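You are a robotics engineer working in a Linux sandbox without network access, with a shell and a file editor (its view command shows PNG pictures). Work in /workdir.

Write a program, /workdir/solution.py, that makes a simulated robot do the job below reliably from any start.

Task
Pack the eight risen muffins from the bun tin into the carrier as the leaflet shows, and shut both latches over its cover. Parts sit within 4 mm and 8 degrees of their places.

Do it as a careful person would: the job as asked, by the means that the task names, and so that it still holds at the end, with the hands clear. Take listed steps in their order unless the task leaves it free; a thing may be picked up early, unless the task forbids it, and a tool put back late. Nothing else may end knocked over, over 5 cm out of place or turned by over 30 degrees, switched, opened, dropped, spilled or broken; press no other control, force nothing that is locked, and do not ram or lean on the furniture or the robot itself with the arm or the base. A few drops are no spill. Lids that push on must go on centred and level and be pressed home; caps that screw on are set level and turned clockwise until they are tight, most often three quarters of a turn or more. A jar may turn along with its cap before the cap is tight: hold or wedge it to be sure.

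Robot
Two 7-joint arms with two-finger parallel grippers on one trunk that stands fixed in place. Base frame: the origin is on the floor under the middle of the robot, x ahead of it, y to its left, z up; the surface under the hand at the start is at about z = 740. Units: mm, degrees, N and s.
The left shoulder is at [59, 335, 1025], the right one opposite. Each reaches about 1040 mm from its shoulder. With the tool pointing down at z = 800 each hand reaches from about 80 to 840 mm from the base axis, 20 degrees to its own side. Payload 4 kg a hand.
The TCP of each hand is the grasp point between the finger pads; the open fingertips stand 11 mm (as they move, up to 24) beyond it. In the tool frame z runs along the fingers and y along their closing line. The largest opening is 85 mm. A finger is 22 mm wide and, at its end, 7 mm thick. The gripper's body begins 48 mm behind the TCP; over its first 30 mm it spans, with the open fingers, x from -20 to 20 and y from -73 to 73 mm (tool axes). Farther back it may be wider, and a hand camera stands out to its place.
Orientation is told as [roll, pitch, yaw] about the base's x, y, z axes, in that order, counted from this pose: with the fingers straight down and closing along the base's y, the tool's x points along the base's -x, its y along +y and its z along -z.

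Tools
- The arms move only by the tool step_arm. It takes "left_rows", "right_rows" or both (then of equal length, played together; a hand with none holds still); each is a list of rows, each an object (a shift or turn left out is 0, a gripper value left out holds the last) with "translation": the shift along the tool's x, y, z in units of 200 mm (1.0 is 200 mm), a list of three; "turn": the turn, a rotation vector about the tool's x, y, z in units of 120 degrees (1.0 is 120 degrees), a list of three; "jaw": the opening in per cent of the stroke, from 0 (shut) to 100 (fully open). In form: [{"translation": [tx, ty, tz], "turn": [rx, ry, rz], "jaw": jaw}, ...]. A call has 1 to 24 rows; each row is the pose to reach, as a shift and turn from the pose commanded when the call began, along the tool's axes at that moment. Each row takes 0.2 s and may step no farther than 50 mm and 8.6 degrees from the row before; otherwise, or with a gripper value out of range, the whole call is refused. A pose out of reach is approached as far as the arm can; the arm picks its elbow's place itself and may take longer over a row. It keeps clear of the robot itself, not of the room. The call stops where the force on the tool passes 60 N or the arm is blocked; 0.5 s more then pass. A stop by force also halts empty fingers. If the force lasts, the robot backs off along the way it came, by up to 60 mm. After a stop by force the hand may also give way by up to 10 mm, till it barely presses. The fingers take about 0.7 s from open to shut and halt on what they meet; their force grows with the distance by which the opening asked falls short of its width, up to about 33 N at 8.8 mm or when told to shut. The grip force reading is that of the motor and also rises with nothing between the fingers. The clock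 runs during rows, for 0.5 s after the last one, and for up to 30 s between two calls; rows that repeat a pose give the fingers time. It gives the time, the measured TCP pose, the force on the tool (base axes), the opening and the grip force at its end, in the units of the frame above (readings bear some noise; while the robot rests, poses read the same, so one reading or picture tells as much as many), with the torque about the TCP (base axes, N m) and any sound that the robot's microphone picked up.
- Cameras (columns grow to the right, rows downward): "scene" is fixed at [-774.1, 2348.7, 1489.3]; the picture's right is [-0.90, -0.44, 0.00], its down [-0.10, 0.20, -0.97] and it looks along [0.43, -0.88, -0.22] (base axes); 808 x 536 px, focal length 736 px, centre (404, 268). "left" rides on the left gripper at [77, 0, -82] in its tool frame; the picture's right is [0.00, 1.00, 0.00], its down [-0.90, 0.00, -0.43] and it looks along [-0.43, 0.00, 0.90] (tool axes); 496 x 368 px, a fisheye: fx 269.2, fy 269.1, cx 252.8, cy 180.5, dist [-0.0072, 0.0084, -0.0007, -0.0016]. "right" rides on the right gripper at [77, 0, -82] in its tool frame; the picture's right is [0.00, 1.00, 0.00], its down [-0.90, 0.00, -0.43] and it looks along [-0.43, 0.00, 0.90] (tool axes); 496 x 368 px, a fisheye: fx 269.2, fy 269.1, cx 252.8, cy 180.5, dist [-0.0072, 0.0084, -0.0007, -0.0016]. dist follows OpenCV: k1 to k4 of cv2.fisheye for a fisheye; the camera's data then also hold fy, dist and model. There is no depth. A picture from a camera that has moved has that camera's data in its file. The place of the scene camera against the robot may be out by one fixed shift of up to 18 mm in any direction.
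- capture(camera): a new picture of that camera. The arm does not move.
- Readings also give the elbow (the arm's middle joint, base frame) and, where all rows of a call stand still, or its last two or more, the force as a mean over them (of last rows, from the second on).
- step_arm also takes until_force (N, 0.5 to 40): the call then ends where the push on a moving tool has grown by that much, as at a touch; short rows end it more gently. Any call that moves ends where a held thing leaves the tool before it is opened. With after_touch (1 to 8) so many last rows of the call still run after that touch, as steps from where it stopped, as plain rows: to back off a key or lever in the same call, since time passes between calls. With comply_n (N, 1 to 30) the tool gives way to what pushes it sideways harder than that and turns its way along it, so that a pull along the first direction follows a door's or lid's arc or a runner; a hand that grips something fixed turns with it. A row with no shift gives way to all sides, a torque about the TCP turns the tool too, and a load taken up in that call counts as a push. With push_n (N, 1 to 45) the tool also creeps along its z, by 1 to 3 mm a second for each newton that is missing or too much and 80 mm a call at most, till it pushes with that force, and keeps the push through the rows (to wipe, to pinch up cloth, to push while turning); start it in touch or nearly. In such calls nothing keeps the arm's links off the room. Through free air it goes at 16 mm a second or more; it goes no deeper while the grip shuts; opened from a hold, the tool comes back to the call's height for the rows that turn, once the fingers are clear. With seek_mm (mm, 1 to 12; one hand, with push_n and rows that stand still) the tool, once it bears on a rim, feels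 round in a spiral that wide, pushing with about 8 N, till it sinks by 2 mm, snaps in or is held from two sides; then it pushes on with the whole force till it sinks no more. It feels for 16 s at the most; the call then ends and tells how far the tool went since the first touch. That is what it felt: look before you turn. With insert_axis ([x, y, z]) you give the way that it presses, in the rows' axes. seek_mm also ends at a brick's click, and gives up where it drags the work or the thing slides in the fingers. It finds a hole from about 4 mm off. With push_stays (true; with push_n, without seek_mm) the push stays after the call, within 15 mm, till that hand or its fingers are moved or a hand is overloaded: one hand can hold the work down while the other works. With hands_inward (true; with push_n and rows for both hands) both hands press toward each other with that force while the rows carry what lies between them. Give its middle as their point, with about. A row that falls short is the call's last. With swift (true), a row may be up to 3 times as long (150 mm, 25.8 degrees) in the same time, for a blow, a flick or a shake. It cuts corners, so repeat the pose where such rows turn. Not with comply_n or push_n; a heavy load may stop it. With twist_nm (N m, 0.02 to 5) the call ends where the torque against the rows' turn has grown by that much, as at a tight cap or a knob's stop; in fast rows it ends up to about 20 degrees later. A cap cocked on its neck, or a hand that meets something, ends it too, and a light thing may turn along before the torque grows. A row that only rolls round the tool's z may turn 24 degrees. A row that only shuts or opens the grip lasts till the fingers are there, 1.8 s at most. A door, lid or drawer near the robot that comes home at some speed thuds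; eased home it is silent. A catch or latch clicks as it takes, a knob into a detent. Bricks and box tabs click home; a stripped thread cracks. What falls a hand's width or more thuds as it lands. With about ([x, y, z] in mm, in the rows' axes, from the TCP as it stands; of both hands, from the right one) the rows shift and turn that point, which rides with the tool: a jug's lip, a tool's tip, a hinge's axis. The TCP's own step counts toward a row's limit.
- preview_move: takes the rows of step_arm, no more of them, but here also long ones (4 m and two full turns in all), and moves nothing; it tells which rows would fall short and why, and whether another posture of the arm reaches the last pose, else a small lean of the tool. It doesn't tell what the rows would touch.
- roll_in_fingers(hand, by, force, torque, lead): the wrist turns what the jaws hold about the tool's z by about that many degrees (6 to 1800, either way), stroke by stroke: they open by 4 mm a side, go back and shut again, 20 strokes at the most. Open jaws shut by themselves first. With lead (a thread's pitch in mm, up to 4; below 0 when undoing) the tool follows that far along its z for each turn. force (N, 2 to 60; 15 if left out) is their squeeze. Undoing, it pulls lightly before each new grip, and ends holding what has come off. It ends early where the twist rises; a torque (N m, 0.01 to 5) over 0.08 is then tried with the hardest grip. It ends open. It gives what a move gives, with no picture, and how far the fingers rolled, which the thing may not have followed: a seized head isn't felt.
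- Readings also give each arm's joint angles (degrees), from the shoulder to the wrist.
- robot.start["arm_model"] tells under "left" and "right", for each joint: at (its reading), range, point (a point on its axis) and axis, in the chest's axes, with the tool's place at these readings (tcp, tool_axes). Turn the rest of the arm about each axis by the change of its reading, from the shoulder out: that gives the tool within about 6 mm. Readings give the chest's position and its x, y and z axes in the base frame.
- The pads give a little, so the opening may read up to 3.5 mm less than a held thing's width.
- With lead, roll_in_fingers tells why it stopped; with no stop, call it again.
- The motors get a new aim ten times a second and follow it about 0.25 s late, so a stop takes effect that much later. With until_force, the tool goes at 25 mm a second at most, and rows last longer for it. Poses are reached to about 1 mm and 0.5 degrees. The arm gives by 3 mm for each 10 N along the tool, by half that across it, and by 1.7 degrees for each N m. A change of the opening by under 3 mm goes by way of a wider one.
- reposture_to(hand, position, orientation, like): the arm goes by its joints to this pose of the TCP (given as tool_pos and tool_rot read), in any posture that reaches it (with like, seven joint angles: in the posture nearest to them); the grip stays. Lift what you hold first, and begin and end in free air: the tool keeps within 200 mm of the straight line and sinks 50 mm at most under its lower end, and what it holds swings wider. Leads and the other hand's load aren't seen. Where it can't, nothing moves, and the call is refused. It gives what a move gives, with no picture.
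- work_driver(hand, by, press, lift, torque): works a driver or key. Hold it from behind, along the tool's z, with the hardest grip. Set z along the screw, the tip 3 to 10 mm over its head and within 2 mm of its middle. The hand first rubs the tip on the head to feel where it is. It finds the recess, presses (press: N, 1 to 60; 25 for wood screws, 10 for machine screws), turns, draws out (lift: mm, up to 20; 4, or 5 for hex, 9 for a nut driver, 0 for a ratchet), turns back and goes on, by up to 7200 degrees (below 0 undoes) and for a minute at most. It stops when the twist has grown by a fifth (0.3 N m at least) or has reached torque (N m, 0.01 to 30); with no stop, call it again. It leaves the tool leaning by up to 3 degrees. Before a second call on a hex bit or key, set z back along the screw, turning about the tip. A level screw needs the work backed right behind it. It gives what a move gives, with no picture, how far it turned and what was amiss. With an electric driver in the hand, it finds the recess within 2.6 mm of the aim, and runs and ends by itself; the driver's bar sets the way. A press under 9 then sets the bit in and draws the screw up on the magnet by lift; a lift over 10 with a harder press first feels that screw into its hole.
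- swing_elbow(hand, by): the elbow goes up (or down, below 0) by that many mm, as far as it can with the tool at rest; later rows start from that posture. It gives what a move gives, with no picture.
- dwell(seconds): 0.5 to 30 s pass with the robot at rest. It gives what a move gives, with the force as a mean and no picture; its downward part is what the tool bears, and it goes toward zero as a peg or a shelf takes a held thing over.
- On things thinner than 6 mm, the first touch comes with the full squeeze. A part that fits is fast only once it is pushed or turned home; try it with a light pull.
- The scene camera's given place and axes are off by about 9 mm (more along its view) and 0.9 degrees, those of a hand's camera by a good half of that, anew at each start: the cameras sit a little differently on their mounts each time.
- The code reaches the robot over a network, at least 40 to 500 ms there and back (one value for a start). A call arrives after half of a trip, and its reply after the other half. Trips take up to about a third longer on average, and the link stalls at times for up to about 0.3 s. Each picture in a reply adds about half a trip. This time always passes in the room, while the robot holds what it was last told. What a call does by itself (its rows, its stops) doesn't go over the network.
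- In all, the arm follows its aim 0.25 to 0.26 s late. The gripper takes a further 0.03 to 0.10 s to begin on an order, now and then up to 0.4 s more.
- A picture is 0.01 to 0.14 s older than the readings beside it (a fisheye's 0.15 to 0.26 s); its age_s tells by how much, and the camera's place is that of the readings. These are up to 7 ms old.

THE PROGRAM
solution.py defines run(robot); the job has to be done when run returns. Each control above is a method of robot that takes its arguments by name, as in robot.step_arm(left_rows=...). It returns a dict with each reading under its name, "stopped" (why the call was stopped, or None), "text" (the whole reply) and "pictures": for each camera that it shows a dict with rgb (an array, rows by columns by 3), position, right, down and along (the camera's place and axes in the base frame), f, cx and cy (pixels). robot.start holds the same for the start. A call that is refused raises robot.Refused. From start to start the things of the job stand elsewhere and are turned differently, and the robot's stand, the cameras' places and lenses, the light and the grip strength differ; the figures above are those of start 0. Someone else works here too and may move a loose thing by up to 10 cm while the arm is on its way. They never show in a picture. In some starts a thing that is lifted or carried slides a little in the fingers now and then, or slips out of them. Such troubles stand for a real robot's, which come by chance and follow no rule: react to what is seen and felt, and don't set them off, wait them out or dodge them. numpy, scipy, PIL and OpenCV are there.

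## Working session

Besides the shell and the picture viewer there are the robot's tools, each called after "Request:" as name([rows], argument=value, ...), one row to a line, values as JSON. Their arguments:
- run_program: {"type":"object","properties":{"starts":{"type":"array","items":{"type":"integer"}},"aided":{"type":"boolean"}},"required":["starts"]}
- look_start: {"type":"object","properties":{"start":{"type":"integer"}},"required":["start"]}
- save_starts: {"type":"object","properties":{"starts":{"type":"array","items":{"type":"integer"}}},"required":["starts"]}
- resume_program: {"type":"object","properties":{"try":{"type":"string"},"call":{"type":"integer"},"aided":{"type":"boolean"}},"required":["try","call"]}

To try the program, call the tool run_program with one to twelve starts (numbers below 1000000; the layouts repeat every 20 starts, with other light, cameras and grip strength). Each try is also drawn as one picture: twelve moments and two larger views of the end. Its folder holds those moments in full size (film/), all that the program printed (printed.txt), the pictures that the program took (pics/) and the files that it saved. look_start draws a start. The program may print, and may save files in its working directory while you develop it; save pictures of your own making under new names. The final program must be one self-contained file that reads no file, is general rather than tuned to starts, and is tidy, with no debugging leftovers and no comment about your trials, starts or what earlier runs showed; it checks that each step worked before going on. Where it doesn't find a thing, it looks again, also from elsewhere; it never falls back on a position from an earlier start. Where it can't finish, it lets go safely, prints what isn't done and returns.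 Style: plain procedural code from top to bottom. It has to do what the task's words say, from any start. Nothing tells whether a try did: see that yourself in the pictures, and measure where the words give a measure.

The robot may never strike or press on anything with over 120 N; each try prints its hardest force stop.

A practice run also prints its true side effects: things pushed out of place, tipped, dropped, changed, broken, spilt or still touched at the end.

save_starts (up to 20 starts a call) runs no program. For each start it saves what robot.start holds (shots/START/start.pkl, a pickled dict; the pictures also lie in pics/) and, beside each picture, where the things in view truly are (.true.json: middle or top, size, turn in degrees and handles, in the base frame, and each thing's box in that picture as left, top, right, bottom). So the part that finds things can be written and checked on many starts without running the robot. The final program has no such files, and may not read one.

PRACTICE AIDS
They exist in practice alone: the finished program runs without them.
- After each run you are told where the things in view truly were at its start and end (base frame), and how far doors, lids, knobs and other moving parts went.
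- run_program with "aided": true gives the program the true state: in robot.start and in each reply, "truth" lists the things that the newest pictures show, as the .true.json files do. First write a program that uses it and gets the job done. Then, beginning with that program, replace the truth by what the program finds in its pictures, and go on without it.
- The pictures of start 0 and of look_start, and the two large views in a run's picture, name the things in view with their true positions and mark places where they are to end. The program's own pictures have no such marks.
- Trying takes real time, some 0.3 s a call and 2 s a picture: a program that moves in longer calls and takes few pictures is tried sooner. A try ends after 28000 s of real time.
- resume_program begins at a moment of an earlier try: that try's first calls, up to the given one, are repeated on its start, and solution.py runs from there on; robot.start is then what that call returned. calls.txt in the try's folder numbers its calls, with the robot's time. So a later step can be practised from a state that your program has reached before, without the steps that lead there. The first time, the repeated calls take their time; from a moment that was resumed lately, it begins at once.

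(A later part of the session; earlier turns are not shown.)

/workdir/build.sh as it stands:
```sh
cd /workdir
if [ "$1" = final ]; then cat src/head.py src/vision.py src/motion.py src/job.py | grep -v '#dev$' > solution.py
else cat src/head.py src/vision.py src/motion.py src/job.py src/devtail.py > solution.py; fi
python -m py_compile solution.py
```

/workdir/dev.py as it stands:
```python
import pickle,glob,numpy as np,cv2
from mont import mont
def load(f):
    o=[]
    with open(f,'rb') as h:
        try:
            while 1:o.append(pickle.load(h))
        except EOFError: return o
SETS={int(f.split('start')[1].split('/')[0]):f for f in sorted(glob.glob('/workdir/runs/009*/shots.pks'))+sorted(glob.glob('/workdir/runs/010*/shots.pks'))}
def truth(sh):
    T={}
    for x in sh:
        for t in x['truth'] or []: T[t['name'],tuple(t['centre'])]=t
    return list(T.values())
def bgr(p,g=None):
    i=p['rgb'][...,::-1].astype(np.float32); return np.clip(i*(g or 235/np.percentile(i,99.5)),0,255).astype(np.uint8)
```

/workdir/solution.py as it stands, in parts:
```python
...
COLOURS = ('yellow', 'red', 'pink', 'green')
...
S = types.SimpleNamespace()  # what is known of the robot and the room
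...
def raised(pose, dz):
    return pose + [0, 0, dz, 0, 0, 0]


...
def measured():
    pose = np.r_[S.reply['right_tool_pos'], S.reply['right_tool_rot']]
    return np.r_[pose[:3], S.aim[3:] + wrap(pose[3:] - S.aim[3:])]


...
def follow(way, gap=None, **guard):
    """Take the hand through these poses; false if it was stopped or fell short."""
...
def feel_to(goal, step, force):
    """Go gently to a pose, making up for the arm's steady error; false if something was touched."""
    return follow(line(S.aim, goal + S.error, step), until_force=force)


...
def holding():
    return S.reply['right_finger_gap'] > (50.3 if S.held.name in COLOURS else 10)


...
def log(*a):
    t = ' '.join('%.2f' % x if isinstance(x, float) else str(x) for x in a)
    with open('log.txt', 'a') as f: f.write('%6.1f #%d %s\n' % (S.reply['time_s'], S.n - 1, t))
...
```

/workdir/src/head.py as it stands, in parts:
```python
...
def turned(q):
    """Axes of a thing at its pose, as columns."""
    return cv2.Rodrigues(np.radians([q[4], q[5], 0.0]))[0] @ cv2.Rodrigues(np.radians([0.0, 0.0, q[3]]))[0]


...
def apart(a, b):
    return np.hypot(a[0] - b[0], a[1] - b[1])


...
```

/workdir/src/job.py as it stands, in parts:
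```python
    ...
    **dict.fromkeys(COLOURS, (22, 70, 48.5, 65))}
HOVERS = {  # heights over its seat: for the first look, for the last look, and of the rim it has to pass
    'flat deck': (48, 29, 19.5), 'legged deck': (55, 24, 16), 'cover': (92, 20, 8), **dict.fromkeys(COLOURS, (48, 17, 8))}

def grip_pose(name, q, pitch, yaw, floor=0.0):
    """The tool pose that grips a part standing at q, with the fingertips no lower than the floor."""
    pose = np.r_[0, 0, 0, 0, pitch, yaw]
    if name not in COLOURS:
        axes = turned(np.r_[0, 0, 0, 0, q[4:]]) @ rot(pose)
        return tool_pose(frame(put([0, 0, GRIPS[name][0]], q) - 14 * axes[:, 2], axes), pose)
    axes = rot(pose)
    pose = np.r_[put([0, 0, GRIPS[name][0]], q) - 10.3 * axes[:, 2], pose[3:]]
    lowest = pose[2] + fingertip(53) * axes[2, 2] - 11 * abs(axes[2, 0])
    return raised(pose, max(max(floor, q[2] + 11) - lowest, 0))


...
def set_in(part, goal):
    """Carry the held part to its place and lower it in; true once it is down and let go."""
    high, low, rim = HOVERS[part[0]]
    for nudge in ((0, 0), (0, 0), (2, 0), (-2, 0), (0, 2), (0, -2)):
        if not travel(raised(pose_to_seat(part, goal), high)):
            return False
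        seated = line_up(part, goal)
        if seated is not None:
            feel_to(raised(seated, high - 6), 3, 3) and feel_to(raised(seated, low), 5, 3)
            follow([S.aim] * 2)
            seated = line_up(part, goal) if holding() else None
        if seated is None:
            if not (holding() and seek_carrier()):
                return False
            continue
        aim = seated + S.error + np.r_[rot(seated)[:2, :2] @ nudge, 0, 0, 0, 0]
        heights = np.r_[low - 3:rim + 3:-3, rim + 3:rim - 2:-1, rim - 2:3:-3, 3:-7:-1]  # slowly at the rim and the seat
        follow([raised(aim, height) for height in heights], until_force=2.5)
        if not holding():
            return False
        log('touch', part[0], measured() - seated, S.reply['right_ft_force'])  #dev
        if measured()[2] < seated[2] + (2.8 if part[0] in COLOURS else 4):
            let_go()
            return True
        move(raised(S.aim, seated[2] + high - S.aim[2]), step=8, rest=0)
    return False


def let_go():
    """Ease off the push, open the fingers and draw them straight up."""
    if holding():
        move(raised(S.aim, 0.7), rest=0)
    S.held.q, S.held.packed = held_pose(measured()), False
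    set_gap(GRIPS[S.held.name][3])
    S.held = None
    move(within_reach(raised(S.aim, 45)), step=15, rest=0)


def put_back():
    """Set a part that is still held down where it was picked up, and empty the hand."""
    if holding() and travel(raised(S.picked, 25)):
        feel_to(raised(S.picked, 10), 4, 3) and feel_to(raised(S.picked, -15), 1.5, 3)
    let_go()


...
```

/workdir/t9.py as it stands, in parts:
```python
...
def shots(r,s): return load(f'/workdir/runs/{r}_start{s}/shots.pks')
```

```bash
cd /workdir && cat > t17.py <<'E'
exec(open('t9.py').read())
np.set_printoptions(precision=1)
R=[]
for f in sorted(sum([glob.glob(f'runs/{r}_start*/shots.pks') for r in sys.argv[1:]],[])):
    X=load(f)
    x=[x for x in X if x['truth'] and sum('muffin' in t['name'] and 'sunk' not in t['name'] and t['centre'][2]>761 for t in x['truth'])>=6][-1]
    L=x['truth']; g=lambda n:[t for t in L if t['name']==n]
    if not g('carrier base'): continue
    b=g('carrier base')[0]; B=np.r_[b['centre'],b['yaw'],0,0]
    s=f.split('/')[1][4:]+' '
    for n in ('flat deck','legged deck'):
        for t in g(n): s+=' %s'%(((t['centre']-B[:3])@turned(B))[:2])
    s+=' |'
    for t in sorted(L,key=lambda t:(t['centre'][2]>790,t['name'])):
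        if 'small' in t['name'] and apart(t['centre'],B)<70:
            p=((t['centre']-B[:3])@turned(B))[:2]; e=p-40*np.sign(p)
            s+=' %s%s(%+.1f,%+.1f)'%(t['name'][6],''.join('+' if a>0 else '-' for a in p),*e)
    print(s)
E
python t17.py 024; grep -E "touch|inspect|track|base|pick" runs/024_start113/log.txt | sed 's/  */ /g' | cut -c1-130
```

```text
start108  [0.9 1.1] [0.9 1.1] | r++(+1.7,-0.2) r--(+0.2,+1.4) y-+(+2.3,+0.9) y+-(-1.4,+0.2) g++(+0.6,+0.7) g--(+0.1,+2.4) p-+(+1.2,+1.8) p+-(+0.5,+1.4)
start113  [-0.7 -1.2] [-0.7 -1.2] | r--(-0.8,-1.2) r++(-0.5,-2.1) y-+(-1.5,-2.4) y+-(-1.9,-0.5) g++(-1.9,-0.4) g--(-0.8,-1.2) p+-(-0.9,-0.2) p-+(-1.5,-2.4)
start141  [0.1 1. ] [0. 0.] | r--(+0.8,+1.9) r++(+0.5,+1.0) y+-(+0.2,+1.6) y-+(+1.1,+1.3) g++(-0.6,+0.1) g--(-0.4,+0.0) p-+(+0.1,+1.4) p+-(+0.1,+0.6)
start142  [0. 0.] [0. 0.] | r--(+1.2,+0.3) r++(+1.0,-0.6) y+-(-0.0,+0.3) y-+(+0.9,+0.1) g++(+0.7,+0.3) g--(-1.0,+0.6) p+-(-0.9,-0.1) p-+(+0.0,-0.3)
start144  [1.  0.1] [1.  0.1] | r++(+0.5,-0.8) r--(+0.6,-0.1) y-+(+1.8,+0.6) y+-(+0.2,-0.4) g++(+1.5,-0.6) g--(+0.5,+0.9) p-+(+0.8,+0.5) p+-(-0.8,-0.5)
start146  [0. 0.] [-0.  1.] | r--(+0.3,+1.6) r++(-0.4,+0.4) y-+(+0.6,-1.4) y+-(-0.6,+0.4) g--(+0.4,+0.6) g++(-0.4,-0.6) p+-(-0.6,+0.4) p-+(+0.6,+0.6)
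start147  [ 1.  -0.3] [ 0.6 -1.3] | r--(+1.7,-0.1) r++(+0.2,-0.5) y-+(+0.2,-0.8) y+-(-0.8,-1.1) g--(+1.4,-1.1) g++(+0.5,-2.7) p-+(+1.5,-3.3) p+-(+0.2,-1.4)
start150  [ 1.  -0.1] [-0.1 -1. ] | r--(-0.1,+1.0) r++(+0.1,-1.0) y+-(+1.0,+0.8) y-+(+2.0,+0.0) g--(-1.1,+0.1) g++(+0.1,-1.0) p-+(+0.0,+0.1) p+-(-1.1,-1.1)
start154  [0. 0.] [0. 0.] | r++(+0.1,-0.0) r--(-0.1,+1.0) y-+(+0.0,+0.1) y+-(-0.0,-0.1) g++(+0.1,-0.0) g--(-1.1,+1.1) p+-(-1.0,+0.9) p-+(+0.0,+0.1)
start157  [-1.   0.1] [-1.   0.1] | r++(-0.7,-0.9) r--(-0.4,+0.0) y+-(-0.9,+0.7) y-+(-1.1,-0.5) g--(-1.4,+0.1) g++(-1.6,+0.2) p-+(-1.0,+0.5) p+-(-1.9,+0.8)
start159  [0. 0.] [1.  0.2] | r++(-0.6,-1.8) r--(-0.0,-0.4) y+-(-0.6,-0.2) y-+(-0.2,-1.0) g++(+1.0,+0.6) g--(+1.9,+0.0) p+-(+0.6,-1.0) p-+(+0.8,-0.8)
start163  [0. 0.] [0. 0.] | r--(-0.4,+1.1) r++(+0.3,-0.1) y+-(-0.1,-0.3) y-+(+0.1,+0.3) g++(+0.3,-0.1) g--(-0.3,+0.1) p+-(-0.2,+0.7) p-+(+0.1,+0.3)
 68.1 #9 things base(443,-122) leaf(615,-190) tin(370,165) flat(301,-363) legg(505,-402) cove(376,-636) yell(529,57) yell(280,21) 
 84.0 #11 pick flat deck (-5, -179) [-1.3 1. 0. 1.2 0. 0. ] 0.92
 93.7 #12 track base [-0.1 -0.3 0. ] 0.91
 97.6 #13 track base [0. 0.3 0. ] 0.91
 102.2 #13 touch flat deck [-0.7 0.6 0.4 0.2 -0. 0.1] [1.2, 0.6, -0.7]
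 114.7 #15 track base [0. 0. 0.] 0.87
 114.7 #15 inspect flat deck [-0.6 -0.6 0.5 -0. 0.1 0.1] 0.92 True
 123.3 #17 pick yellow (0, -150) [1.5 2. 0. 0. 0. 0. ] 0.97
 132.3 #18 track base [-0. 0.2 -0.2] 0.90
 136.8 #19 track base [-0. -0.2 0.1] 0.93
 140.5 #19 touch yellow [0.7 0.3 0.5 0.2 0. 0.1] [1.2, -0.4, 0.3]
 150.8 #21 pick yellow (0, -105) [-1.7 -0.2 0. 0. 0. 0. ] 0.99
 159.6 #22 track base [0.2 0.3 0.1] 0.84
 164.3 #23 track base [-0.2 -0.1 0. ] 0.80
 168.3 #23 touch yellow [-0.1 0.8 0.1 -0.1 0. -0.2] [-0.1, 0.1, 0.2]
 180.6 #25 pick red (0, -30) [-1.2 0.6 0. 0. 0. 0. ] 0.96
 189.8 #26 track base [-0.4 -0.4 0.1] 0.89
 194.6 #27 track base [ 0.4 -0.1 -0.1] 0.76
 198.0 #27 touch red [-0.3 -0.4 0.5 0.1 -0.1 -0.1] [1.1, 0.0, 0.1]
 209.6 #29 pick red (15, -120) [2.4 1.1 0. 0. 0. 0. ] 0.84
 219.5 #30 track base [0.3 0.4 0. ] 0.91
 224.1 #31 track base [-0.4 -0.2 0. ] 0.85
 227.9 #31 touch red [-0.7 -0. 0.2 -0.2 0.2 -0.1] [-0.8, 0.6, 0.1]
 241.0 #33 track base [-0.2 0.2 -0.1] 0.89
 241.0 #33 inspect yellow [-0.2 0.9 -0.4 0. 0. 0. ] 0.94 True
 241.0 #33 inspect yellow [ 1. 1.4 -0.4 0. 0. 0. ] 0.96 True
 241.0 #33 inspect red [-1.1 1.2 1.3 0. 0. 0. ] 0.92 True
 241.0 #33 inspect red [ 0.3 -0.6 0.2 0. 0. 0. ] 0.92 True
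 248.3 #35 pick legged deck (0, -189) [ 0.4 -0.4 0. -0.7 0. 0. ] 0.99
 258.0 #36 track base [ 0.1 -0.1 0.1] 0.89
 262.3 #37 track base [ 0.1 0.2 -0. ] 0.90
 266.8 #37 touch legged deck [ 0.7 -0.1 -0.3 0. -0.1 0.1] [0.4, -0.9, -0.3]
 279.1 #39 track base [ 0.3 0.1 -0.1] 0.88
 279.1 #39 inspect legged deck [ 0.8 -0.4 -0.1 0.1 -0.2 0.1] 0.99 True
 287.5 #41 pick pink (0, -120) [-2.1 0.6 0. 0. 0. 0. ] 0.99
 296.4 #42 track legged deck [-0.3 -0.2 -0.1] 0.82
 301.0 #43 track legged deck [-0.1 -0.1 0.1] 0.92
 305.1 #43 touch pink [ 0.6 -1. -0.4 -0. 0.1 -0.1] [0.4, 1.4, 0.2]
 317.5 #45 pick pink (25, -120) [0.6 1.8 0. 0. 0. 0. ] 1.00
 328.2 #46 track legged deck [ 0.2 0.3 -0. ] 0.88
 332.6 #47 track legged deck [0.1 0.2 0. ] 0.91
 336.4 #47 touch pink [-0.6 0.6 -0.4 0. 0.1 0. ] [0.7, 0.0, 0.6]
 347.9 #49 pick green (0, -120) [0.3 3. 0. 0. 0. 0. ] 0.93
 356.8 #50 track legged deck [0. 0.9 0.3] 0.89
 361.3 #51 track legged deck [-0.1 0.2 0. ] 0.80
 365.1 #51 touch green [ 0.1 1. -0.3 0. -0.1 0. ] [1.0, 0.1, -0.3]
 377.9 #53 pick green (10, -105) [-4.2 3.4 0. 0. 0. 0. ] 0.93
 389.6 #54 track legged deck [-0.9 1.1 -0.3] 0.97
 394.1 #55 track legged deck [-0.1 0.1 -0. ] 0.97
 398.1 #55 touch green [ 1.4 0.9 -0.7 0.2 -0. -0.2] [0.5, -0.1, 1.5]
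 411.2 #57 track legged deck [ 0.3 -0.1 0.2] 0.97
 411.2 #57 base [ 0.6 -2.3 -0.3] 0.88
 411.2 #57 inspect pink [-1. 1.1 -0.4 0. 0. 0. ] 0.86 True
 411.2 #57 inspect pink [ 0.4 0.4 -1.4 0. 0. 0. ] 0.97 True
 411.2 #57 inspect green [ 0.4 0.5 -0.7 0. 0. 0. ] 0.96 True
 411.2 #57 inspect green [-0.2 0.5 -0.5 0. 0. 0. ] 0.88 True
 421.1 #59 pick cover (0, -108) [-0.4 0.5 0. 0.3 0. 0. ] 0.95
 432.9 #60 track legged deck [0.1 0. 0.1] 0.80
 439.0 #61 track legged deck [-0.1 -0.3 -0.1] 0.93
 443.0 #61 touch cover [ 0.2 -0.1 -0. -0. -0. 0.2] [-0.3, -0.2, -1.7]
 454.3 #63 track legged deck [0.3 0.4 0. ] 0.81
 454.3 #63 base [ 0.4 -0.3 -0. ] 0.21
 454.3 #63 inspect cover [-0.4 -1. -0.7 0.6 0. 0. ] 0.80 True
 462.2 #65 track legged deck [ 0. -0.1 0. ] 0.77
 462.2 #65 base [ 0.5 -0.2 -0. ] 0.21
 494.2 #68 track legged deck [-0.1 -0.4 -0. ] 0.83
 494.2 #68 base [0.4 0.2 0. ] 0.11
```

```bash
cd /workdir && grep -E "touch|inspect|track|base|truth (pink|green)" runs/024_start147/log.txt | sed 's/  */ /g' | cut -c1-130 | sed -n 22,70p; cat > t18.py <<'E'
exec(open('t9.py').read())
np.set_printoptions(precision=1)
X=shots(sys.argv[1],sys.argv[2]); last=None
for i,x in enumerate(X):
    s=' '.join('%s(%d,%d,%d)'%(t['name'].replace('carrier ','').replace('small ','')[:2],*t['centre'][:2],t['yaw']) for t in sorted(x['truth'] or [],key=lambda t:t['name']) if ('deck' in t['name'] or 'base' in t['name']) and t['centre'][2] in (751,760,786))
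    if s!=last and s: print(i,round(x['time']),s)
    last=s or last
E
python t18.py 024 147 | tail -22
```

```text
 228.6 #33 inspect red [-0.8 -1.3 0. 0. 0. 0. ] 0.96 True
 228.6 #33 inspect red [1.4 0.5 1.1 0. 0. 0. ] 0.94 True
 243.8 #36 track base [ 0. -0.1 -0. ] 0.83
 247.8 #37 track base [-0.1 -0. -0. ] 0.88
 252.0 #37 touch legged deck [ 0.4 1.2 -0.5 0. -0. 0. ] [0.3, 0.0, -0.1]
 262.3 #39 track base [0.1 0.1 0. ] 0.75
 262.3 #39 inspect legged deck [ 0.6 0.9 -0.4 -0. -0.1 0.1] 0.98 True
 269.9 #41 truth pink [ 0.7 0.2 -0.5] tilt 0 0.00
 278.2 #42 truth pink [0.9 0. 0.3] tilt 0 0.00
 278.2 #42 track legged deck [-0.2 0.5 0. ] 0.97
 282.2 #43 truth pink [ 1.6 -0.5 -0.2] tilt 0 0.00
 282.2 #43 track legged deck [ 0.2 -0.4 -0. ] 0.95
 285.7 #43 touch pink [-0.1 -0.3 -0.5 0. -0. -0.2] [-0.9, 0.2, 0.0]
 297.5 #45 truth pink [ 0. 0.8 -0.5] tilt 0 0.00
 306.9 #46 truth pink [-0.1 -0.3 0.2] tilt 0 0.14
 306.9 #46 track legged deck [-1.1 -0.9 0.6] 0.85
 311.0 #47 truth pink [-0.1 -0.2 -0.1] tilt 0 0.22
 311.0 #47 track legged deck [ 0.1 -0.3 -0. ] 0.91
 314.5 #47 touch pink [ 0.4 -0.9 -0.5 0.1 -0.1 -0.2] [-0.7, 0.0, 0.7]
 325.2 #49 truth green [ 0.4 0.2 -0.5] tilt 0 0.00
 333.2 #50 truth green [0.1 0. 0.1] tilt 0 0.20
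 333.2 #50 track legged deck [ 1.6 -0.5 -0.5] 0.96
 336.9 #51 truth green [ 0.4 -0.3 -0.7] tilt 0 0.10
 336.9 #51 track legged deck [-0. -0.5 0. ] 0.97
 340.4 #51 touch green [-0.2 -0.5 -0.5 0. -0.1 0.1] [-0.5, -0.2, -0.2]
 350.4 #53 truth green [ 0.2 1.1 -0.5] tilt 0 0.00
 360.5 #54 truth green [-0.2 0.4 0.1] tilt 0 0.14
 360.5 #54 track legged deck [-0.5 0.1 0. ] 0.97
 364.2 #55 truth green [-0.3 0.4 -0. ] tilt 0 0.32
 364.2 #55 track legged deck [-0.3 -0.1 0.7] 0.68
 367.9 #55 touch green [ 0.8 0.6 -0.5 0.2 0.1 -0.3] [0.1, 0.4, 1.1]
 380.5 #57 track legged deck [ 0.4 -0.5 -0.6] 0.98
 380.5 #57 base [ 0.1 2.7 -0.1] 0.73
 380.5 #57 inspect pink [ 0.4 -1. -1.3 0. 0. 0. ] 0.89 True
 380.5 #57 inspect pink [ 1.8 -2.3 -1.1 0. 0. 0. ] 0.91 True
 380.5 #57 inspect green [ 0.3 -2. -0.1 0. 0. 0. ] 0.93 True
 380.5 #57 inspect green [ 0.6 -1.6 -1.1 0. 0. 0. ] 0.91 True
 398.7 #60 track legged deck [ 0.1 0.2 -0.1] 0.72
 404.2 #61 track legged deck [-0.3 -0.3 0.1] 0.89
 407.8 #61 touch cover [-0.1 -0.4 0.6 0. 0. 0.1] [-0.2, 0.5, -0.8]
 418.8 #63 track legged deck [0.3 0.1 0. ] 0.85
 418.8 #63 base [0. 0. 0.] 0.00
 418.8 #63 inspect cover [-0.6 -0.7 -1.2 0.2 0. 0. ] 0.69 True
 425.7 #65 track legged deck [-0. 0.1 0. ] 0.84
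 425.7 #65 base [0. 0. 0.] 0.00
 455.3 #68 track legged deck [-1. -0.3 -0.1] 0.84
 455.3 #68 base [0. 0. 0.] 0.00
0 11 ba(349,-271,18)
14 102 ba(349,-272,18) fl(350,-272,-72)
38 259 ba(349,-272,18) fl(350,-271,-72) le(351,-271,-72)
44 296 ba(349,-272,18) fl(350,-271,-72) le(349,-271,-72)
48 324 ba(349,-272,18) fl(351,-272,-72) le(351,-273,-72)
56 376 ba(349,-272,18) fl(351,-273,-72) le(351,-274,-72)
67 452 ba(348,-273,18) fl(350,-273,-72) le(350,-274,-72)
70 496 ba(349,-273,18) fl(350,-273,-72) le(350,-274,-72)
```

```bash
cd /workdir && python - <<'E'
p='src/job.py'; s=open(p).read()
old=s[s.index("HOVERS = {"):s.index("def grip_pose")]
new='''HOVERS = {  # heights over its seat: for the first look, for the last look, of the rim it has to pass, and the lowest
    'flat deck': (48, 29, 19.5, -6), 'legged deck': (55, 24, 16, -6), 'cover': (92, 20, 8, -6),
    **dict.fromkeys(COLOURS, (48, 17, 8, 1))}  # a muffin is not pressed down, for that would drag the deck along


'''
s=s.replace(old,new)
s=s.replace("    high, low, rim = HOVERS[part[0]]\n","    high, low, rim, lowest = HOVERS[part[0]]\n")
s=s.replace("""rim - 2:3:-3, 3:-7:-1]  # slowly at the rim and the seat
        follow([raised(aim, height) for height in heights], until_force=2.5)
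""","""rim - 2:3:-3, 3:lowest - 1:-1]
        touched = not follow([raised(aim, height) for height in heights], until_force=2.5)
""")
s=s.replace("""        if measured()[2] < seated[2] + (2.8 if part[0] in COLOURS else 4):
            let_go()
""","""        if not touched or measured()[2] < seated[2] + (2.8 if part[0] in COLOURS else 4):
            let_go(touched)
""")
s=s.replace("""def let_go():
    \"\"\"Ease off the push, open the fingers and draw them straight up.\"\"\"
    if holding():
""","""def let_go(pushing):
    \"\"\"Ease off any push, open the fingers and draw them straight up.\"\"\"
    if pushing:
""")
s=s.replace("""feel_to(raised(S.picked, -15), 1.5, 3)
    let_go()
""","""feel_to(raised(S.picked, -15), 1.5, 3)
    let_go(holding())
""")
s=s.replace("log('touch', part[0], measured() - seated, S.reply['right_ft_force'])","log('touch', part[0], measured() - seated, touched)")
open(p,'w').write(s)
E
sh build.sh && diff sol_021.py solution.py
```

```text
436c436
<         S.error += min(0.3 + np.linalg.norm((S.aim - start)[:3]) / 150, 1) * (S.aim - measured() - S.error)
---
>         S.error += 0.2 * (S.aim - measured() - S.error)
449c449
<     """Go gently to a pose, making up for what the arm is off by now; false if something was touched."""
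---
>     """Go gently to a pose, making up for the arm's steady error; false if something was touched."""
460,461c460
<     S.aim = pose
<     S.error = pose - measured()
---
>     S.aim, S.error = pose, np.zeros(6)
771,772c770,772
< HOVERS = {  # heights over its seat: for the first look, for the last look, and of the rim it has to pass
<     'flat deck': (48, 29, 19.5), 'legged deck': (55, 24, 16), 'cover': (92, 20, 8), **dict.fromkeys(COLOURS, (48, 17, 8))}
---
> HOVERS = {  # heights over its seat: for the first look, for the last look, of the rim it has to pass, and the lowest
>     'flat deck': (48, 29, 19.5, -6), 'legged deck': (55, 24, 16, -6), 'cover': (92, 20, 8, -6),
>     **dict.fromkeys(COLOURS, (48, 17, 8, 1))}  # a muffin is not pressed down, for that would drag the deck along
922c922
<     high, low, rim = HOVERS[part[0]]
---
>     high, low, rim, lowest = HOVERS[part[0]]
936,937c936,937
<         heights = np.r_[low - 3:rim + 3:-3, rim + 3:rim - 2:-1, rim - 2:3:-3, 3:-7:-1]  # slowly at the rim and the seat
<         follow([raised(aim, height) for height in heights], until_force=2.5)
---
>         heights = np.r_[low - 3:rim + 3:-3, rim + 3:rim - 2:-1, rim - 2:3:-3, 3:lowest - 1:-1]
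>         touched = not follow([raised(aim, height) for height in heights], until_force=2.5)
940,942c940,942
<         log('touch', part[0], measured() - seated, S.reply['right_ft_force'])  #dev
<         if measured()[2] < seated[2] + (2.8 if part[0] in COLOURS else 4):
<             let_go()
---
>         log('touch', part[0], measured() - seated, touched)  #dev
>         if not touched or measured()[2] < seated[2] + (2.8 if part[0] in COLOURS else 4):
>             let_go(touched)
948,950c948,950
< def let_go():
<     """Ease off the push, open the fingers and draw them straight up."""
<     if holding():
---
> def let_go(pushing):
>     """Ease off any push, open the fingers and draw them straight up."""
>     if pushing:
962c962
<     let_go()
---
>     let_go(holding())
```

Request:
run_program(starts=[113,147,108,141,165,172], aided=true)

```text
start 113: the simulator could not run this start; take another

start 147: the simulator could not run this start; take another

start 108: the simulator could not run this start; take another

start 141: the simulator could not run this start; take another

start 165: the simulator could not run this start; take another

start 172: the simulator could not run this start; take another
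```

```bash
cd /workdir && df -h . /tmp && du -sh runs shots v && ls runs | tail -8 && free -g && python -c "
import ast;ast.parse(open('solution.py').read());print('parses')"
```

```text
Filesystem      Size  Used Avail Use% Mounted on
/dev/vda        252G  7.6G   74G  10% /
/dev/vda        252G  7.6G   74G  10% /
6.1G	runs
67M	shots
3.5M	v
024_start154
024_start157
024_start159
024_start163
025_start113
025_start141
025_start147
025_start172
               total        used        free      shared  buff/cache   available
Mem:               3           0           3           0           0           3
Swap:              0           0           0
parses
```

```bash
cd /workdir && for d in runs/025*; do echo $d; ls -la $d; tail -3 $d/log.txt 2>/dev/null; tail -3 $d/calls.txt 2>/dev/null; cat $d/printed.txt 2>/dev/null; done; du -sh runs/* | sort -h | tail -3
```

```text
runs/025_start113
total 68
drwxr-xr-x   4 agent agent  4096 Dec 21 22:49 .
drwxr-xr-x 119 agent agent  4096 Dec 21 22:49 ..
drwxr-xr-x   2 agent agent  4096 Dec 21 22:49 .link
drwxr-xr-x   2 agent agent  4096 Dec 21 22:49 pics
-rw-r--r--   1 agent agent     0 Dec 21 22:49 printed.txt
-rw-r--r--   1 agent agent 52185 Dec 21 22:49 solution.py
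runs/025_start141
total 68
drwxr-xr-x   4 agent agent  4096 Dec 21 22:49 .
drwxr-xr-x 119 agent agent  4096 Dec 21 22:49 ..
drwxr-xr-x   2 agent agent  4096 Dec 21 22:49 .link
drwxr-xr-x   2 agent agent  4096 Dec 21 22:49 pics
-rw-r--r--   1 agent agent     0 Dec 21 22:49 printed.txt
-rw-r--r--   1 agent agent 52185 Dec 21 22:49 solution.py
runs/025_start147
total 68
drwxr-xr-x   4 agent agent  4096 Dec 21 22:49 .
drwxr-xr-x 119 agent agent  4096 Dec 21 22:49 ..
drwxr-xr-x   2 agent agent  4096 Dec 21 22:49 .link
drwxr-xr-x   2 agent agent  4096 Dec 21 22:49 pics
-rw-r--r--   1 agent agent     0 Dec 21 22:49 printed.txt
-rw-r--r--   1 agent agent 52185 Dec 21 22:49 solution.py
runs/025_start172
total 68
drwxr-xr-x   4 agent agent  4096 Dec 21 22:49 .
drwxr-xr-x 119 agent agent  4096 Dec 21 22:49 ..
drwxr-xr-x   2 agent agent  4096 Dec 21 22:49 .link
drwxr-xr-x   2 agent agent  4096 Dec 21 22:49 pics
-rw-r--r--   1 agent agent     0 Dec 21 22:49 printed.txt
-rw-r--r--   1 agent agent 52185 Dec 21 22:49 solution.py
133M	runs/017_start41
154M	runs/014_start0
225M	runs/014_start1
```

Request:
run_program(starts=[173,167,168,161,185,192], aided=true)

```text
start 173: the program ran to its end; ended at 672 s after 337 calls; force stops 0; side effects: none; picture: runs/026_start173/film.png
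truly, at the start (base frame, mm): carrier base middle [443.0, -123.0, 751.0], turned -103.0 degrees; flat deck middle [300.0, -363.0, 756.0], turned -89.0 degrees; legged deck middle [505.0, -403.0, 779.0], turned -10.0 degrees; small red muffin middle [297.0, 165.0, 759.0], turned -35.0 degrees; small yellow muffin middle [278.0, 20.0, 756.0], turned -89.0 degrees; small red muffin middle [577.0, 202.0, 756.0], turned 4.0 degrees; small yellow muffin middle [530.0, 58.0, 756.0], turned -55.0 degrees; small green muffin middle [352.0, 336.0, 756.0], turned 178.0 degrees; small pink muffin middle [271.0, -57.0, 756.0], turned 172.0 degrees; small green muffin middle [370.0, 92.0, 759.0], turned 125.0 degrees; small pink muffin middle [529.0, 325.0, 756.0], turned -152.0 degrees; carrier cover middle [375.0, -637.0, 801.0], turned -108.0 degrees; carrier leaflet middle [713.0, -194.0, 873.0], turned -89.0 degrees; carrier right latch middle [418.0, -234.0, 755.0], turned to 65.0 degrees (shut 0.0, open 65.0); carrier left latch middle [469.0, -11.0, 755.0], turned to 65.0 degrees (shut 0.0, open 65.0); sunken muffin middle [370.0, 165.0, 755.0], turned 12.0 degrees
truly, at the end (base frame, mm): carrier base middle [443.0, -123.0, 751.0], turned -103.0 degrees; flat deck middle [349.0, -278.0, 782.0], turned -60.0 degrees; legged deck middle [505.0, -403.0, 779.0], turned -10.0 degrees; small red muffin middle [297.0, 165.0, 759.0], turned -35.0 degrees; small yellow muffin middle [278.0, 20.0, 756.0], turned -89.0 degrees; small red muffin middle [577.0, 202.0, 756.0], turned 4.0 degrees; small yellow muffin middle [530.0, 58.0, 756.0], turned -55.0 degrees; small green muffin middle [352.0, 336.0, 756.0], turned 178.0 degrees; small pink muffin middle [271.0, -57.0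, 756.0], turned 172.0 degrees; small green muffin middle [370.0, 92.0, 759.0], turned 125.0 degrees; small pink muffin middle [529.0, 325.0, 756.0], turned -152.0 degrees; carrier cover middle [375.0, -637.0, 801.0], turned -108.0 degrees; carrier right latch middle [418.0, -234.0, 755.0], turned to 65.0 degrees (shut 0.0, open 65.0); folded blue t-shirt middle [542.0, 571.0, 771.0], turned -89.0 degrees; folded navy t-shirt middle [545.0, 575.0, 750.0], turned -91.0 degrees
truly, parts that move: carrier right latch turns from 0 (shut) to 65 (open) degrees: 65 at the start, 65 to 65 on the way, 65 at the end; carrier left latch turns from 0 (shut) to 65 (open) degrees: 65 at the start, 65 to 65 on the way, 65 at the end
Stopped (could not seat: flat deck). Not done: flat deck, lower muffins, legged deck, upper muffins, cover, latches.

start 167: the program ran to its end; ended at 662 s after 324 calls; force stops 0; side effects: none; picture: runs/026_start167/film.png
truly, at the start (base frame, mm): carrier base middle [349.0, -271.0, 751.0], turned 18.0 degrees; flat deck middle [311.0, -511.0, 756.0], turned -92.0 degrees; legged deck middle [488.0, -504.0, 779.0], turned -93.0 degrees; small red muffin middle [483.0, 184.0, 756.0], turned -83.0 degrees; small yellow muffin middle [535.0, -46.0, 756.0], turned 79.0 degrees; small red muffin middle [443.0, -58.0, 759.0], turned 31.0 degrees; small yellow muffin middle [403.0, 208.0, 756.0], turned -176.0 degrees; small green muffin middle [311.0, 167.0, 756.0], turned 60.0 degrees; small pink muffin middle [297.0, -58.0, 759.0], turned 78.0 degrees; small green muffin middle [370.0, -58.0, 759.0], turned 125.0 degrees; small pink muffin middle [638.0, 17.0, 756.0], turned 7.0 degrees; carrier cover middle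 [417.0, -746.0, 801.0], turned 114.0 degrees; carrier right latch middle [458.0, -236.0, 755.0], turned to 65.0 degrees (shut 0.0, open 65.0); carrier leaflet middle [712.0, -377.0, 873.0], turned -89.0 degrees; carrier left latch middle [240.0, -307.0, 755.0], turned to 65.0 degrees (shut 0.0, open 65.0); sunken muffin middle [370.0, 15.0, 755.0], turned 12.0 degrees
truly, at the end (base frame, mm): carrier base middle [348.0, -272.0, 751.0], turned 18.0 degrees; flat deck middle [348.0, -273.0, 760.0], turned -72.0 degrees; legged deck middle [348.0, -273.0, 786.0], turned -72.0 degrees; small red muffin middle [323.0, -323.0, 763.0], turned -125.0 degrees; small yellow muffin middle [298.0, -247.0, 763.0], turned 97.0 degrees; small red muffin middle [374.0, -222.0, 763.0], turned 50.0 degrees; small yellow muffin middle [399.0, -298.0, 763.0], turned 142.0 degrees; small green muffin middle [322.0, -323.0, 812.0], turned 5.0 degrees; small pink muffin middle [298.0, -247.0, 812.0], turned 97.0 degrees; small green muffin middle [374.0, -223.0, 812.0], turned 98.0 degrees; small pink muffin middle [399.0, -298.0, 812.0], turned -19.0 degrees; carrier cover middle [349.0, -271.0, 817.0], turned -162.0 degrees; carrier left latch middle [254.0, -303.0, 763.0], turned to 0.1 degrees (shut 0.0, open 65.0); carrier right latch middle [443.0, -241.0, 763.0], turned to 0.0 degrees (shut 0.0, open 65.0); folded blue t-shirt middle [542.0, 421.0, 771.0], turned -89.0 degrees
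truly, parts that move: carrier right latch turns from 0 (shut) to 65 (open) degrees: 65 at the start, 0 to 65 on the way, 0 at the end; carrier left latch turns from 0 (shut) to 65 (open) degrees: 65 at the start, 0.1 to 65 on the way, 0.1 at the end
Done: the muffins are packed and both latches are shut.

start 168: the program ran to its end; ended at 492 s after 295 calls; force stops 0; side effects: none; picture: runs/026_start168/film.png
truly, at the start (base frame, mm): carrier base middle [490.0, -117.0, 751.0], turned -96.0 degrees; flat deck middle [353.0, -359.0, 756.0], turned -9.0 degrees; legged deck middle [560.0, -353.0, 779.0], turned -102.0 degrees; small red muffin middle [347.0, 165.0, 759.0], turned -35.0 degrees; small yellow muffin middle [549.0, 329.0, 756.0], turned -145.0 degrees; small red muffin middle [316.0, -23.0, 756.0], turned -173.0 degrees; small yellow muffin middle [493.0, 165.0, 759.0], turned 106.0 degrees; small green muffin middle [347.0, 238.0, 759.0], turned -7.0 degrees; small pink muffin middle [327.0, 346.0, 756.0], turned 22.0 degrees; small green muffin middle [420.0, 92.0, 759.0], turned 125.0 degrees; small pink muffin middle [674.0, 183.0, 756.0], turned 159.0 degrees; carrier cover middle [503.0, -636.0, 801.0], turned -165.0 degrees; carrier right latch middle [479.0, -231.0, 755.0], turned to 65.0 degrees (shut 0.0, open 65.0); sunken muffin middle [420.0, 165.0, 755.0], turned 12.0 degrees; bun tin middle [420.0, 165.0, 748.0], turned -90.0 degrees; carrier left latch middle [501.0, -3.0, 755.0], turned to 65.0 degrees (shut 0.0, open 65.0)
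truly, at the end (base frame, mm): carrier base middle [490.0, -114.0, 751.0], turned -96.0 degrees; flat deck middle [490.0, -115.0, 760.0], turned -6.0 degrees; legged deck middle [491.0, -115.0, 786.0], turned -96.0 degrees; small red muffin middle [525.0, -159.0, 763.0], turned -40.0 degrees; small yellow muffin middle [534.0, -79.0, 763.0], turned -166.0 degrees; small red muffin middle [455.0, -71.0, 763.0], turned 165.0 degrees; small yellow muffin middle [446.0, -149.0, 763.0], turned 99.0 degrees; small green muffin middle [526.0, -159.0, 812.0], turned -59.0 degrees; small pink muffin middle [534.0, -79.0, 812.0], turned -14.0 degrees; small green muffin middle [455.0, -72.0, 812.0], turned 103.0 degrees; small pink muffin middle [447.0, -150.0, 812.0], turned -176.0 degrees; carrier cover middle [491.0, -115.0, 817.0], turned -96.0 degrees; carrier right latch middle [480.0, -213.0, 763.0], turned to 0.1 degrees (shut 0.0, open 65.0); carrier left latch middle [500.0, -15.0, 763.0], turned to 0.0 degrees (shut 0.0, open 65.0); carrier leaflet middle [765.0, -108.0, 873.0], turned -90.0 degrees; folded blue t-shirt middle [592.0, 571.0, 771.0], turned -89.0 degrees
truly, parts that move: carrier right latch turns from 0 (shut) to 65 (open) degrees: 65 at the start, 0.1 to 65 on the way, 0.1 at the end; carrier left latch turns from 0 (shut) to 65 (open) degrees: 65 at the start, 0 to 65 on the way, 0 at the end
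Done: the muffins are packed and both latches are shut.

start 161: the program ran to its end; ended at 547 s after 328 calls; force stops 0; side effects: none; picture: runs/026_start161/film.png
truly, at the start (base frame, mm): carrier base middle [496.0, -193.0, 751.0], turned -174.0 degrees; flat deck middle [344.0, -443.0, 756.0], turned -89.0 degrees; legged deck middle [559.0, -439.0, 779.0], turned -84.0 degrees; small red muffin middle [317.0, -235.0, 756.0], turned -114.0 degrees; small yellow muffin middle [420.0, 138.0, 759.0], turned 40.0 degrees; small red muffin middle [493.0, -8.0, 759.0], turned 31.0 degrees; small yellow muffin middle [328.0, 254.0, 756.0], turned 82.0 degrees; small green muffin middle [347.0, 138.0, 759.0], turned -7.0 degrees; small pink muffin middle [444.0, 237.0, 756.0], turned -89.0 degrees; small green muffin middle [420.0, -8.0, 759.0], turned 125.0 degrees; small pink muffin middle [570.0, 131.0, 756.0], turned -109.0 degrees; carrier cover middle [415.0, -723.0, 801.0], turned 15.0 degrees; carrier right latch middle [382.0, -205.0, 755.0], turned to 65.0 degrees (shut 0.0, open 65.0); sunken muffin middle [420.0, 65.0, 755.0], turned 12.0 degrees; bun tin middle [420.0, 65.0, 748.0], turned -90.0 degrees; carrier left latch middle [610.0, -181.0, 755.0], turned to 65.0 degrees (shut 0.0, open 65.0)
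truly, at the end (base frame, mm): carrier base middle [496.0, -193.0, 751.0], turned -174.0 degrees; flat deck middle [496.0, -194.0, 760.0], turned -84.0 degrees; legged deck middle [496.0, -194.0, 786.0], turned -84.0 degrees; small red muffin middle [460.0, -238.0, 763.0], turned -125.0 degrees; small yellow muffin middle [451.0, -159.0, 763.0], turned 46.0 degrees; small red muffin middle [532.0, -150.0, 763.0], turned 37.0 degrees; small yellow muffin middle [540.0, -229.0, 763.0], turned 28.0 degrees; small green muffin middle [461.0, -238.0, 812.0], turned -47.0 degrees; small pink muffin middle [540.0, -229.0, 812.0], turned -128.0 degrees; small green muffin middle [531.0, -150.0, 812.0], turned 101.0 degrees; small pink muffin middle [452.0, -159.0, 812.0], turned -73.0 degrees; carrier cover middle [496.0, -194.0, 817.0], turned 6.0 degrees; carrier right latch middle [397.0, -204.0, 763.0], turned to 0.1 degrees (shut 0.0, open 65.0); carrier left latch middle [595.0, -183.0, 763.0], turned to 0.0 degrees (shut 0.0, open 65.0); carrier leaflet middle [741.0, -99.0, 873.0], turned -89.0 degrees; sunken muffin middle [420.0, 65.0, 755.0], turned 12.0 degrees
truly, parts that move: carrier right latch turns from 0 (shut) to 65 (open) degrees: 65 at the start, 0.1 to 65 on the way, 0.1 at the end; carrier left latch turns from 0 (shut) to 65 (open) degrees: 65 at the start, 0 to 65 on the way, 0 at the end
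Done: the muffins are packed and both latches are shut.

start 185: the program ran to its end; ended at 639 s after 296 calls; force stops 0; side effects: none; picture: runs/026_start185/film.png
truly, at the start (base frame, mm): carrier base middle [507.0, -204.0, 751.0], turned -59.0 degrees; flat deck middle [389.0, -518.0, 756.0], turned -102.0 degrees; legged deck middle [600.0, -525.0, 779.0], turned -99.0 degrees; small red muffin middle [443.0, 233.0, 756.0], turned -156.0 degrees; small yellow muffin middle [331.0, 251.0, 756.0], turned -123.0 degrees; small red muffin middle [493.0, -8.0, 759.0], turned 31.0 degrees; small yellow muffin middle [493.0, 65.0, 759.0], turned 106.0 degrees; small green muffin middle [347.0, 138.0, 759.0], turned -7.0 degrees; small pink muffin middle [347.0, -8.0, 759.0], turned 78.0 degrees; small green muffin middle [581.0, 74.0, 756.0], turned 49.0 degrees; small pink muffin middle [671.0, 201.0, 756.0], turned -77.0 degrees; carrier cover middle [383.0, -743.0, 801.0], turned 88.0 degrees; carrier left latch middle [449.0, -105.0, 755.0], turned to 65.0 degrees (shut 0.0, open 65.0); carrier right latch middle [566.0, -302.0, 755.0], turned to 65.0 degrees (shut 0.0, open 65.0); carrier leaflet middle [769.0, -172.0, 873.0], turned -89.0 degrees; sunken muffin middle [420.0, 65.0, 755.0], turned 12.0 degrees
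truly, at the end (base frame, mm): carrier base middle [507.0, -203.0, 751.0], turned -59.0 degrees; flat deck middle [508.0, -204.0, 760.0], turned -59.0 degrees; legged deck middle [507.0, -205.0, 786.0], turned -59.0 degrees; small red muffin middle [562.0, -218.0, 763.0], turned 159.0 degrees; small yellow muffin middle [521.0, -149.0, 763.0], turned -167.0 degrees; small red muffin middle [453.0, -190.0, 763.0], turned 17.0 degrees; small yellow muffin middle [493.0, -257.0, 763.0], turned 46.0 degrees; small green muffin middle [561.0, -219.0, 812.0], turned -49.0 degrees; small pink muffin middle [493.0, -259.0, 812.0], turned 48.0 degrees; small green muffin middle [452.0, -191.0, 812.0], turned 20.0 degrees; small pink muffin middle [521.0, -150.0, 812.0], turned -62.0 degrees; carrier cover middle [507.0, -203.0, 817.0], turned 121.0 degrees; carrier right latch middle [558.0, -289.0, 763.0], turned to 0.1 degrees (shut 0.0, open 65.0); carrier leaflet middle [769.0, -172.0, 873.0], turned -89.0 degrees; carrier left latch middle [456.0, -118.0, 763.0], turned to 0.0 degrees (shut 0.0, open 65.0)
truly, parts that move: carrier left latch turns from 0 (shut) to 65 (open) degrees: 65 at the start, 0 to 65 on the way, 0 at the end; carrier right latch turns from 0 (shut) to 65 (open) degrees: 65 at the start, 0.1 to 65 on the way, 0.1 at the end
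Done: the muffins are packed and both latches are shut.

start 192: the program ran to its end; ended at 565 s after 293 calls; force stops 0; side effects: none; picture: runs/026_start192/film.png
truly, at the start (base frame, mm): carrier base middle [471.0, -267.0, 751.0], turned 28.0 degrees; flat deck middle [411.0, -506.0, 756.0], turned -93.0 degrees; legged deck middle [592.0, -503.0, 779.0], turned -90.0 degrees; small red muffin middle [448.0, 188.0, 756.0], turned -66.0 degrees; small yellow muffin middle [340.0, 211.0, 756.0], turned -125.0 degrees; small red muffin middle [682.0, 77.0, 756.0], turned 61.0 degrees; small yellow muffin middle [630.0, -36.0, 756.0], turned 20.0 degrees; small green muffin middle [397.0, 88.0, 759.0], turned -7.0 degrees; small pink muffin middle [397.0, -58.0, 759.0], turned 78.0 degrees; small green muffin middle [470.0, -58.0, 759.0], turned 125.0 degrees; small pink muffin middle [665.0, 169.0, 756.0], turned -53.0 degrees; carrier cover middle [458.0, -733.0, 801.0], turned 28.0 degrees; carrier right latch middle [572.0, -213.0, 755.0], turned to 65.0 degrees (shut 0.0, open 65.0); carrier left latch middle [370.0, -322.0, 755.0], turned to 65.0 degrees (shut 0.0, open 65.0); sunken muffin middle [470.0, 15.0, 755.0], turned 12.0 degrees; bun tin middle [470.0, 15.0, 748.0], turned -90.0 degrees
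truly, at the end (base frame, mm): carrier base middle [471.0, -267.0, 751.0], turned 28.0 degrees; flat deck middle [471.0, -268.0, 760.0], turned -62.0 degrees; legged deck middle [472.0, -268.0, 786.0], turned -62.0 degrees; small red muffin middle [455.0, -322.0, 763.0], turned -114.0 degrees; small yellow muffin middle [526.0, -284.0, 763.0], turned -168.0 degrees; small red muffin middle [488.0, -214.0, 763.0], turned 59.0 degrees; small yellow muffin middle [417.0, -252.0, 763.0], turned 3.0 degrees; small green muffin middle [455.0, -322.0, 812.0], turned -51.0 degrees; small pink muffin middle [418.0, -252.0, 812.0], turned 45.0 degrees; small green muffin middle [488.0, -214.0, 812.0], turned 107.0 degrees; small pink muffin middle [526.0, -284.0, 812.0], turned -98.0 degrees; carrier cover middle [471.0, -268.0, 817.0], turned 28.0 degrees; carrier left latch middle [384.0, -314.0, 763.0], turned to 0.1 degrees (shut 0.0, open 65.0); carrier right latch middle [559.0, -220.0, 763.0], turned to 0.0 degrees (shut 0.0, open 65.0)
truly, parts that move: carrier right latch turns from 0 (shut) to 65 (open) degrees: 65 at the start, 0 to 65 on the way, 0 at the end; carrier left latch turns from 0 (shut) to 65 (open) degrees: 65 at the start, 0.1 to 65 on the way, 0.1 at the end
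Done: the muffins are packed and both latches are shut.
```

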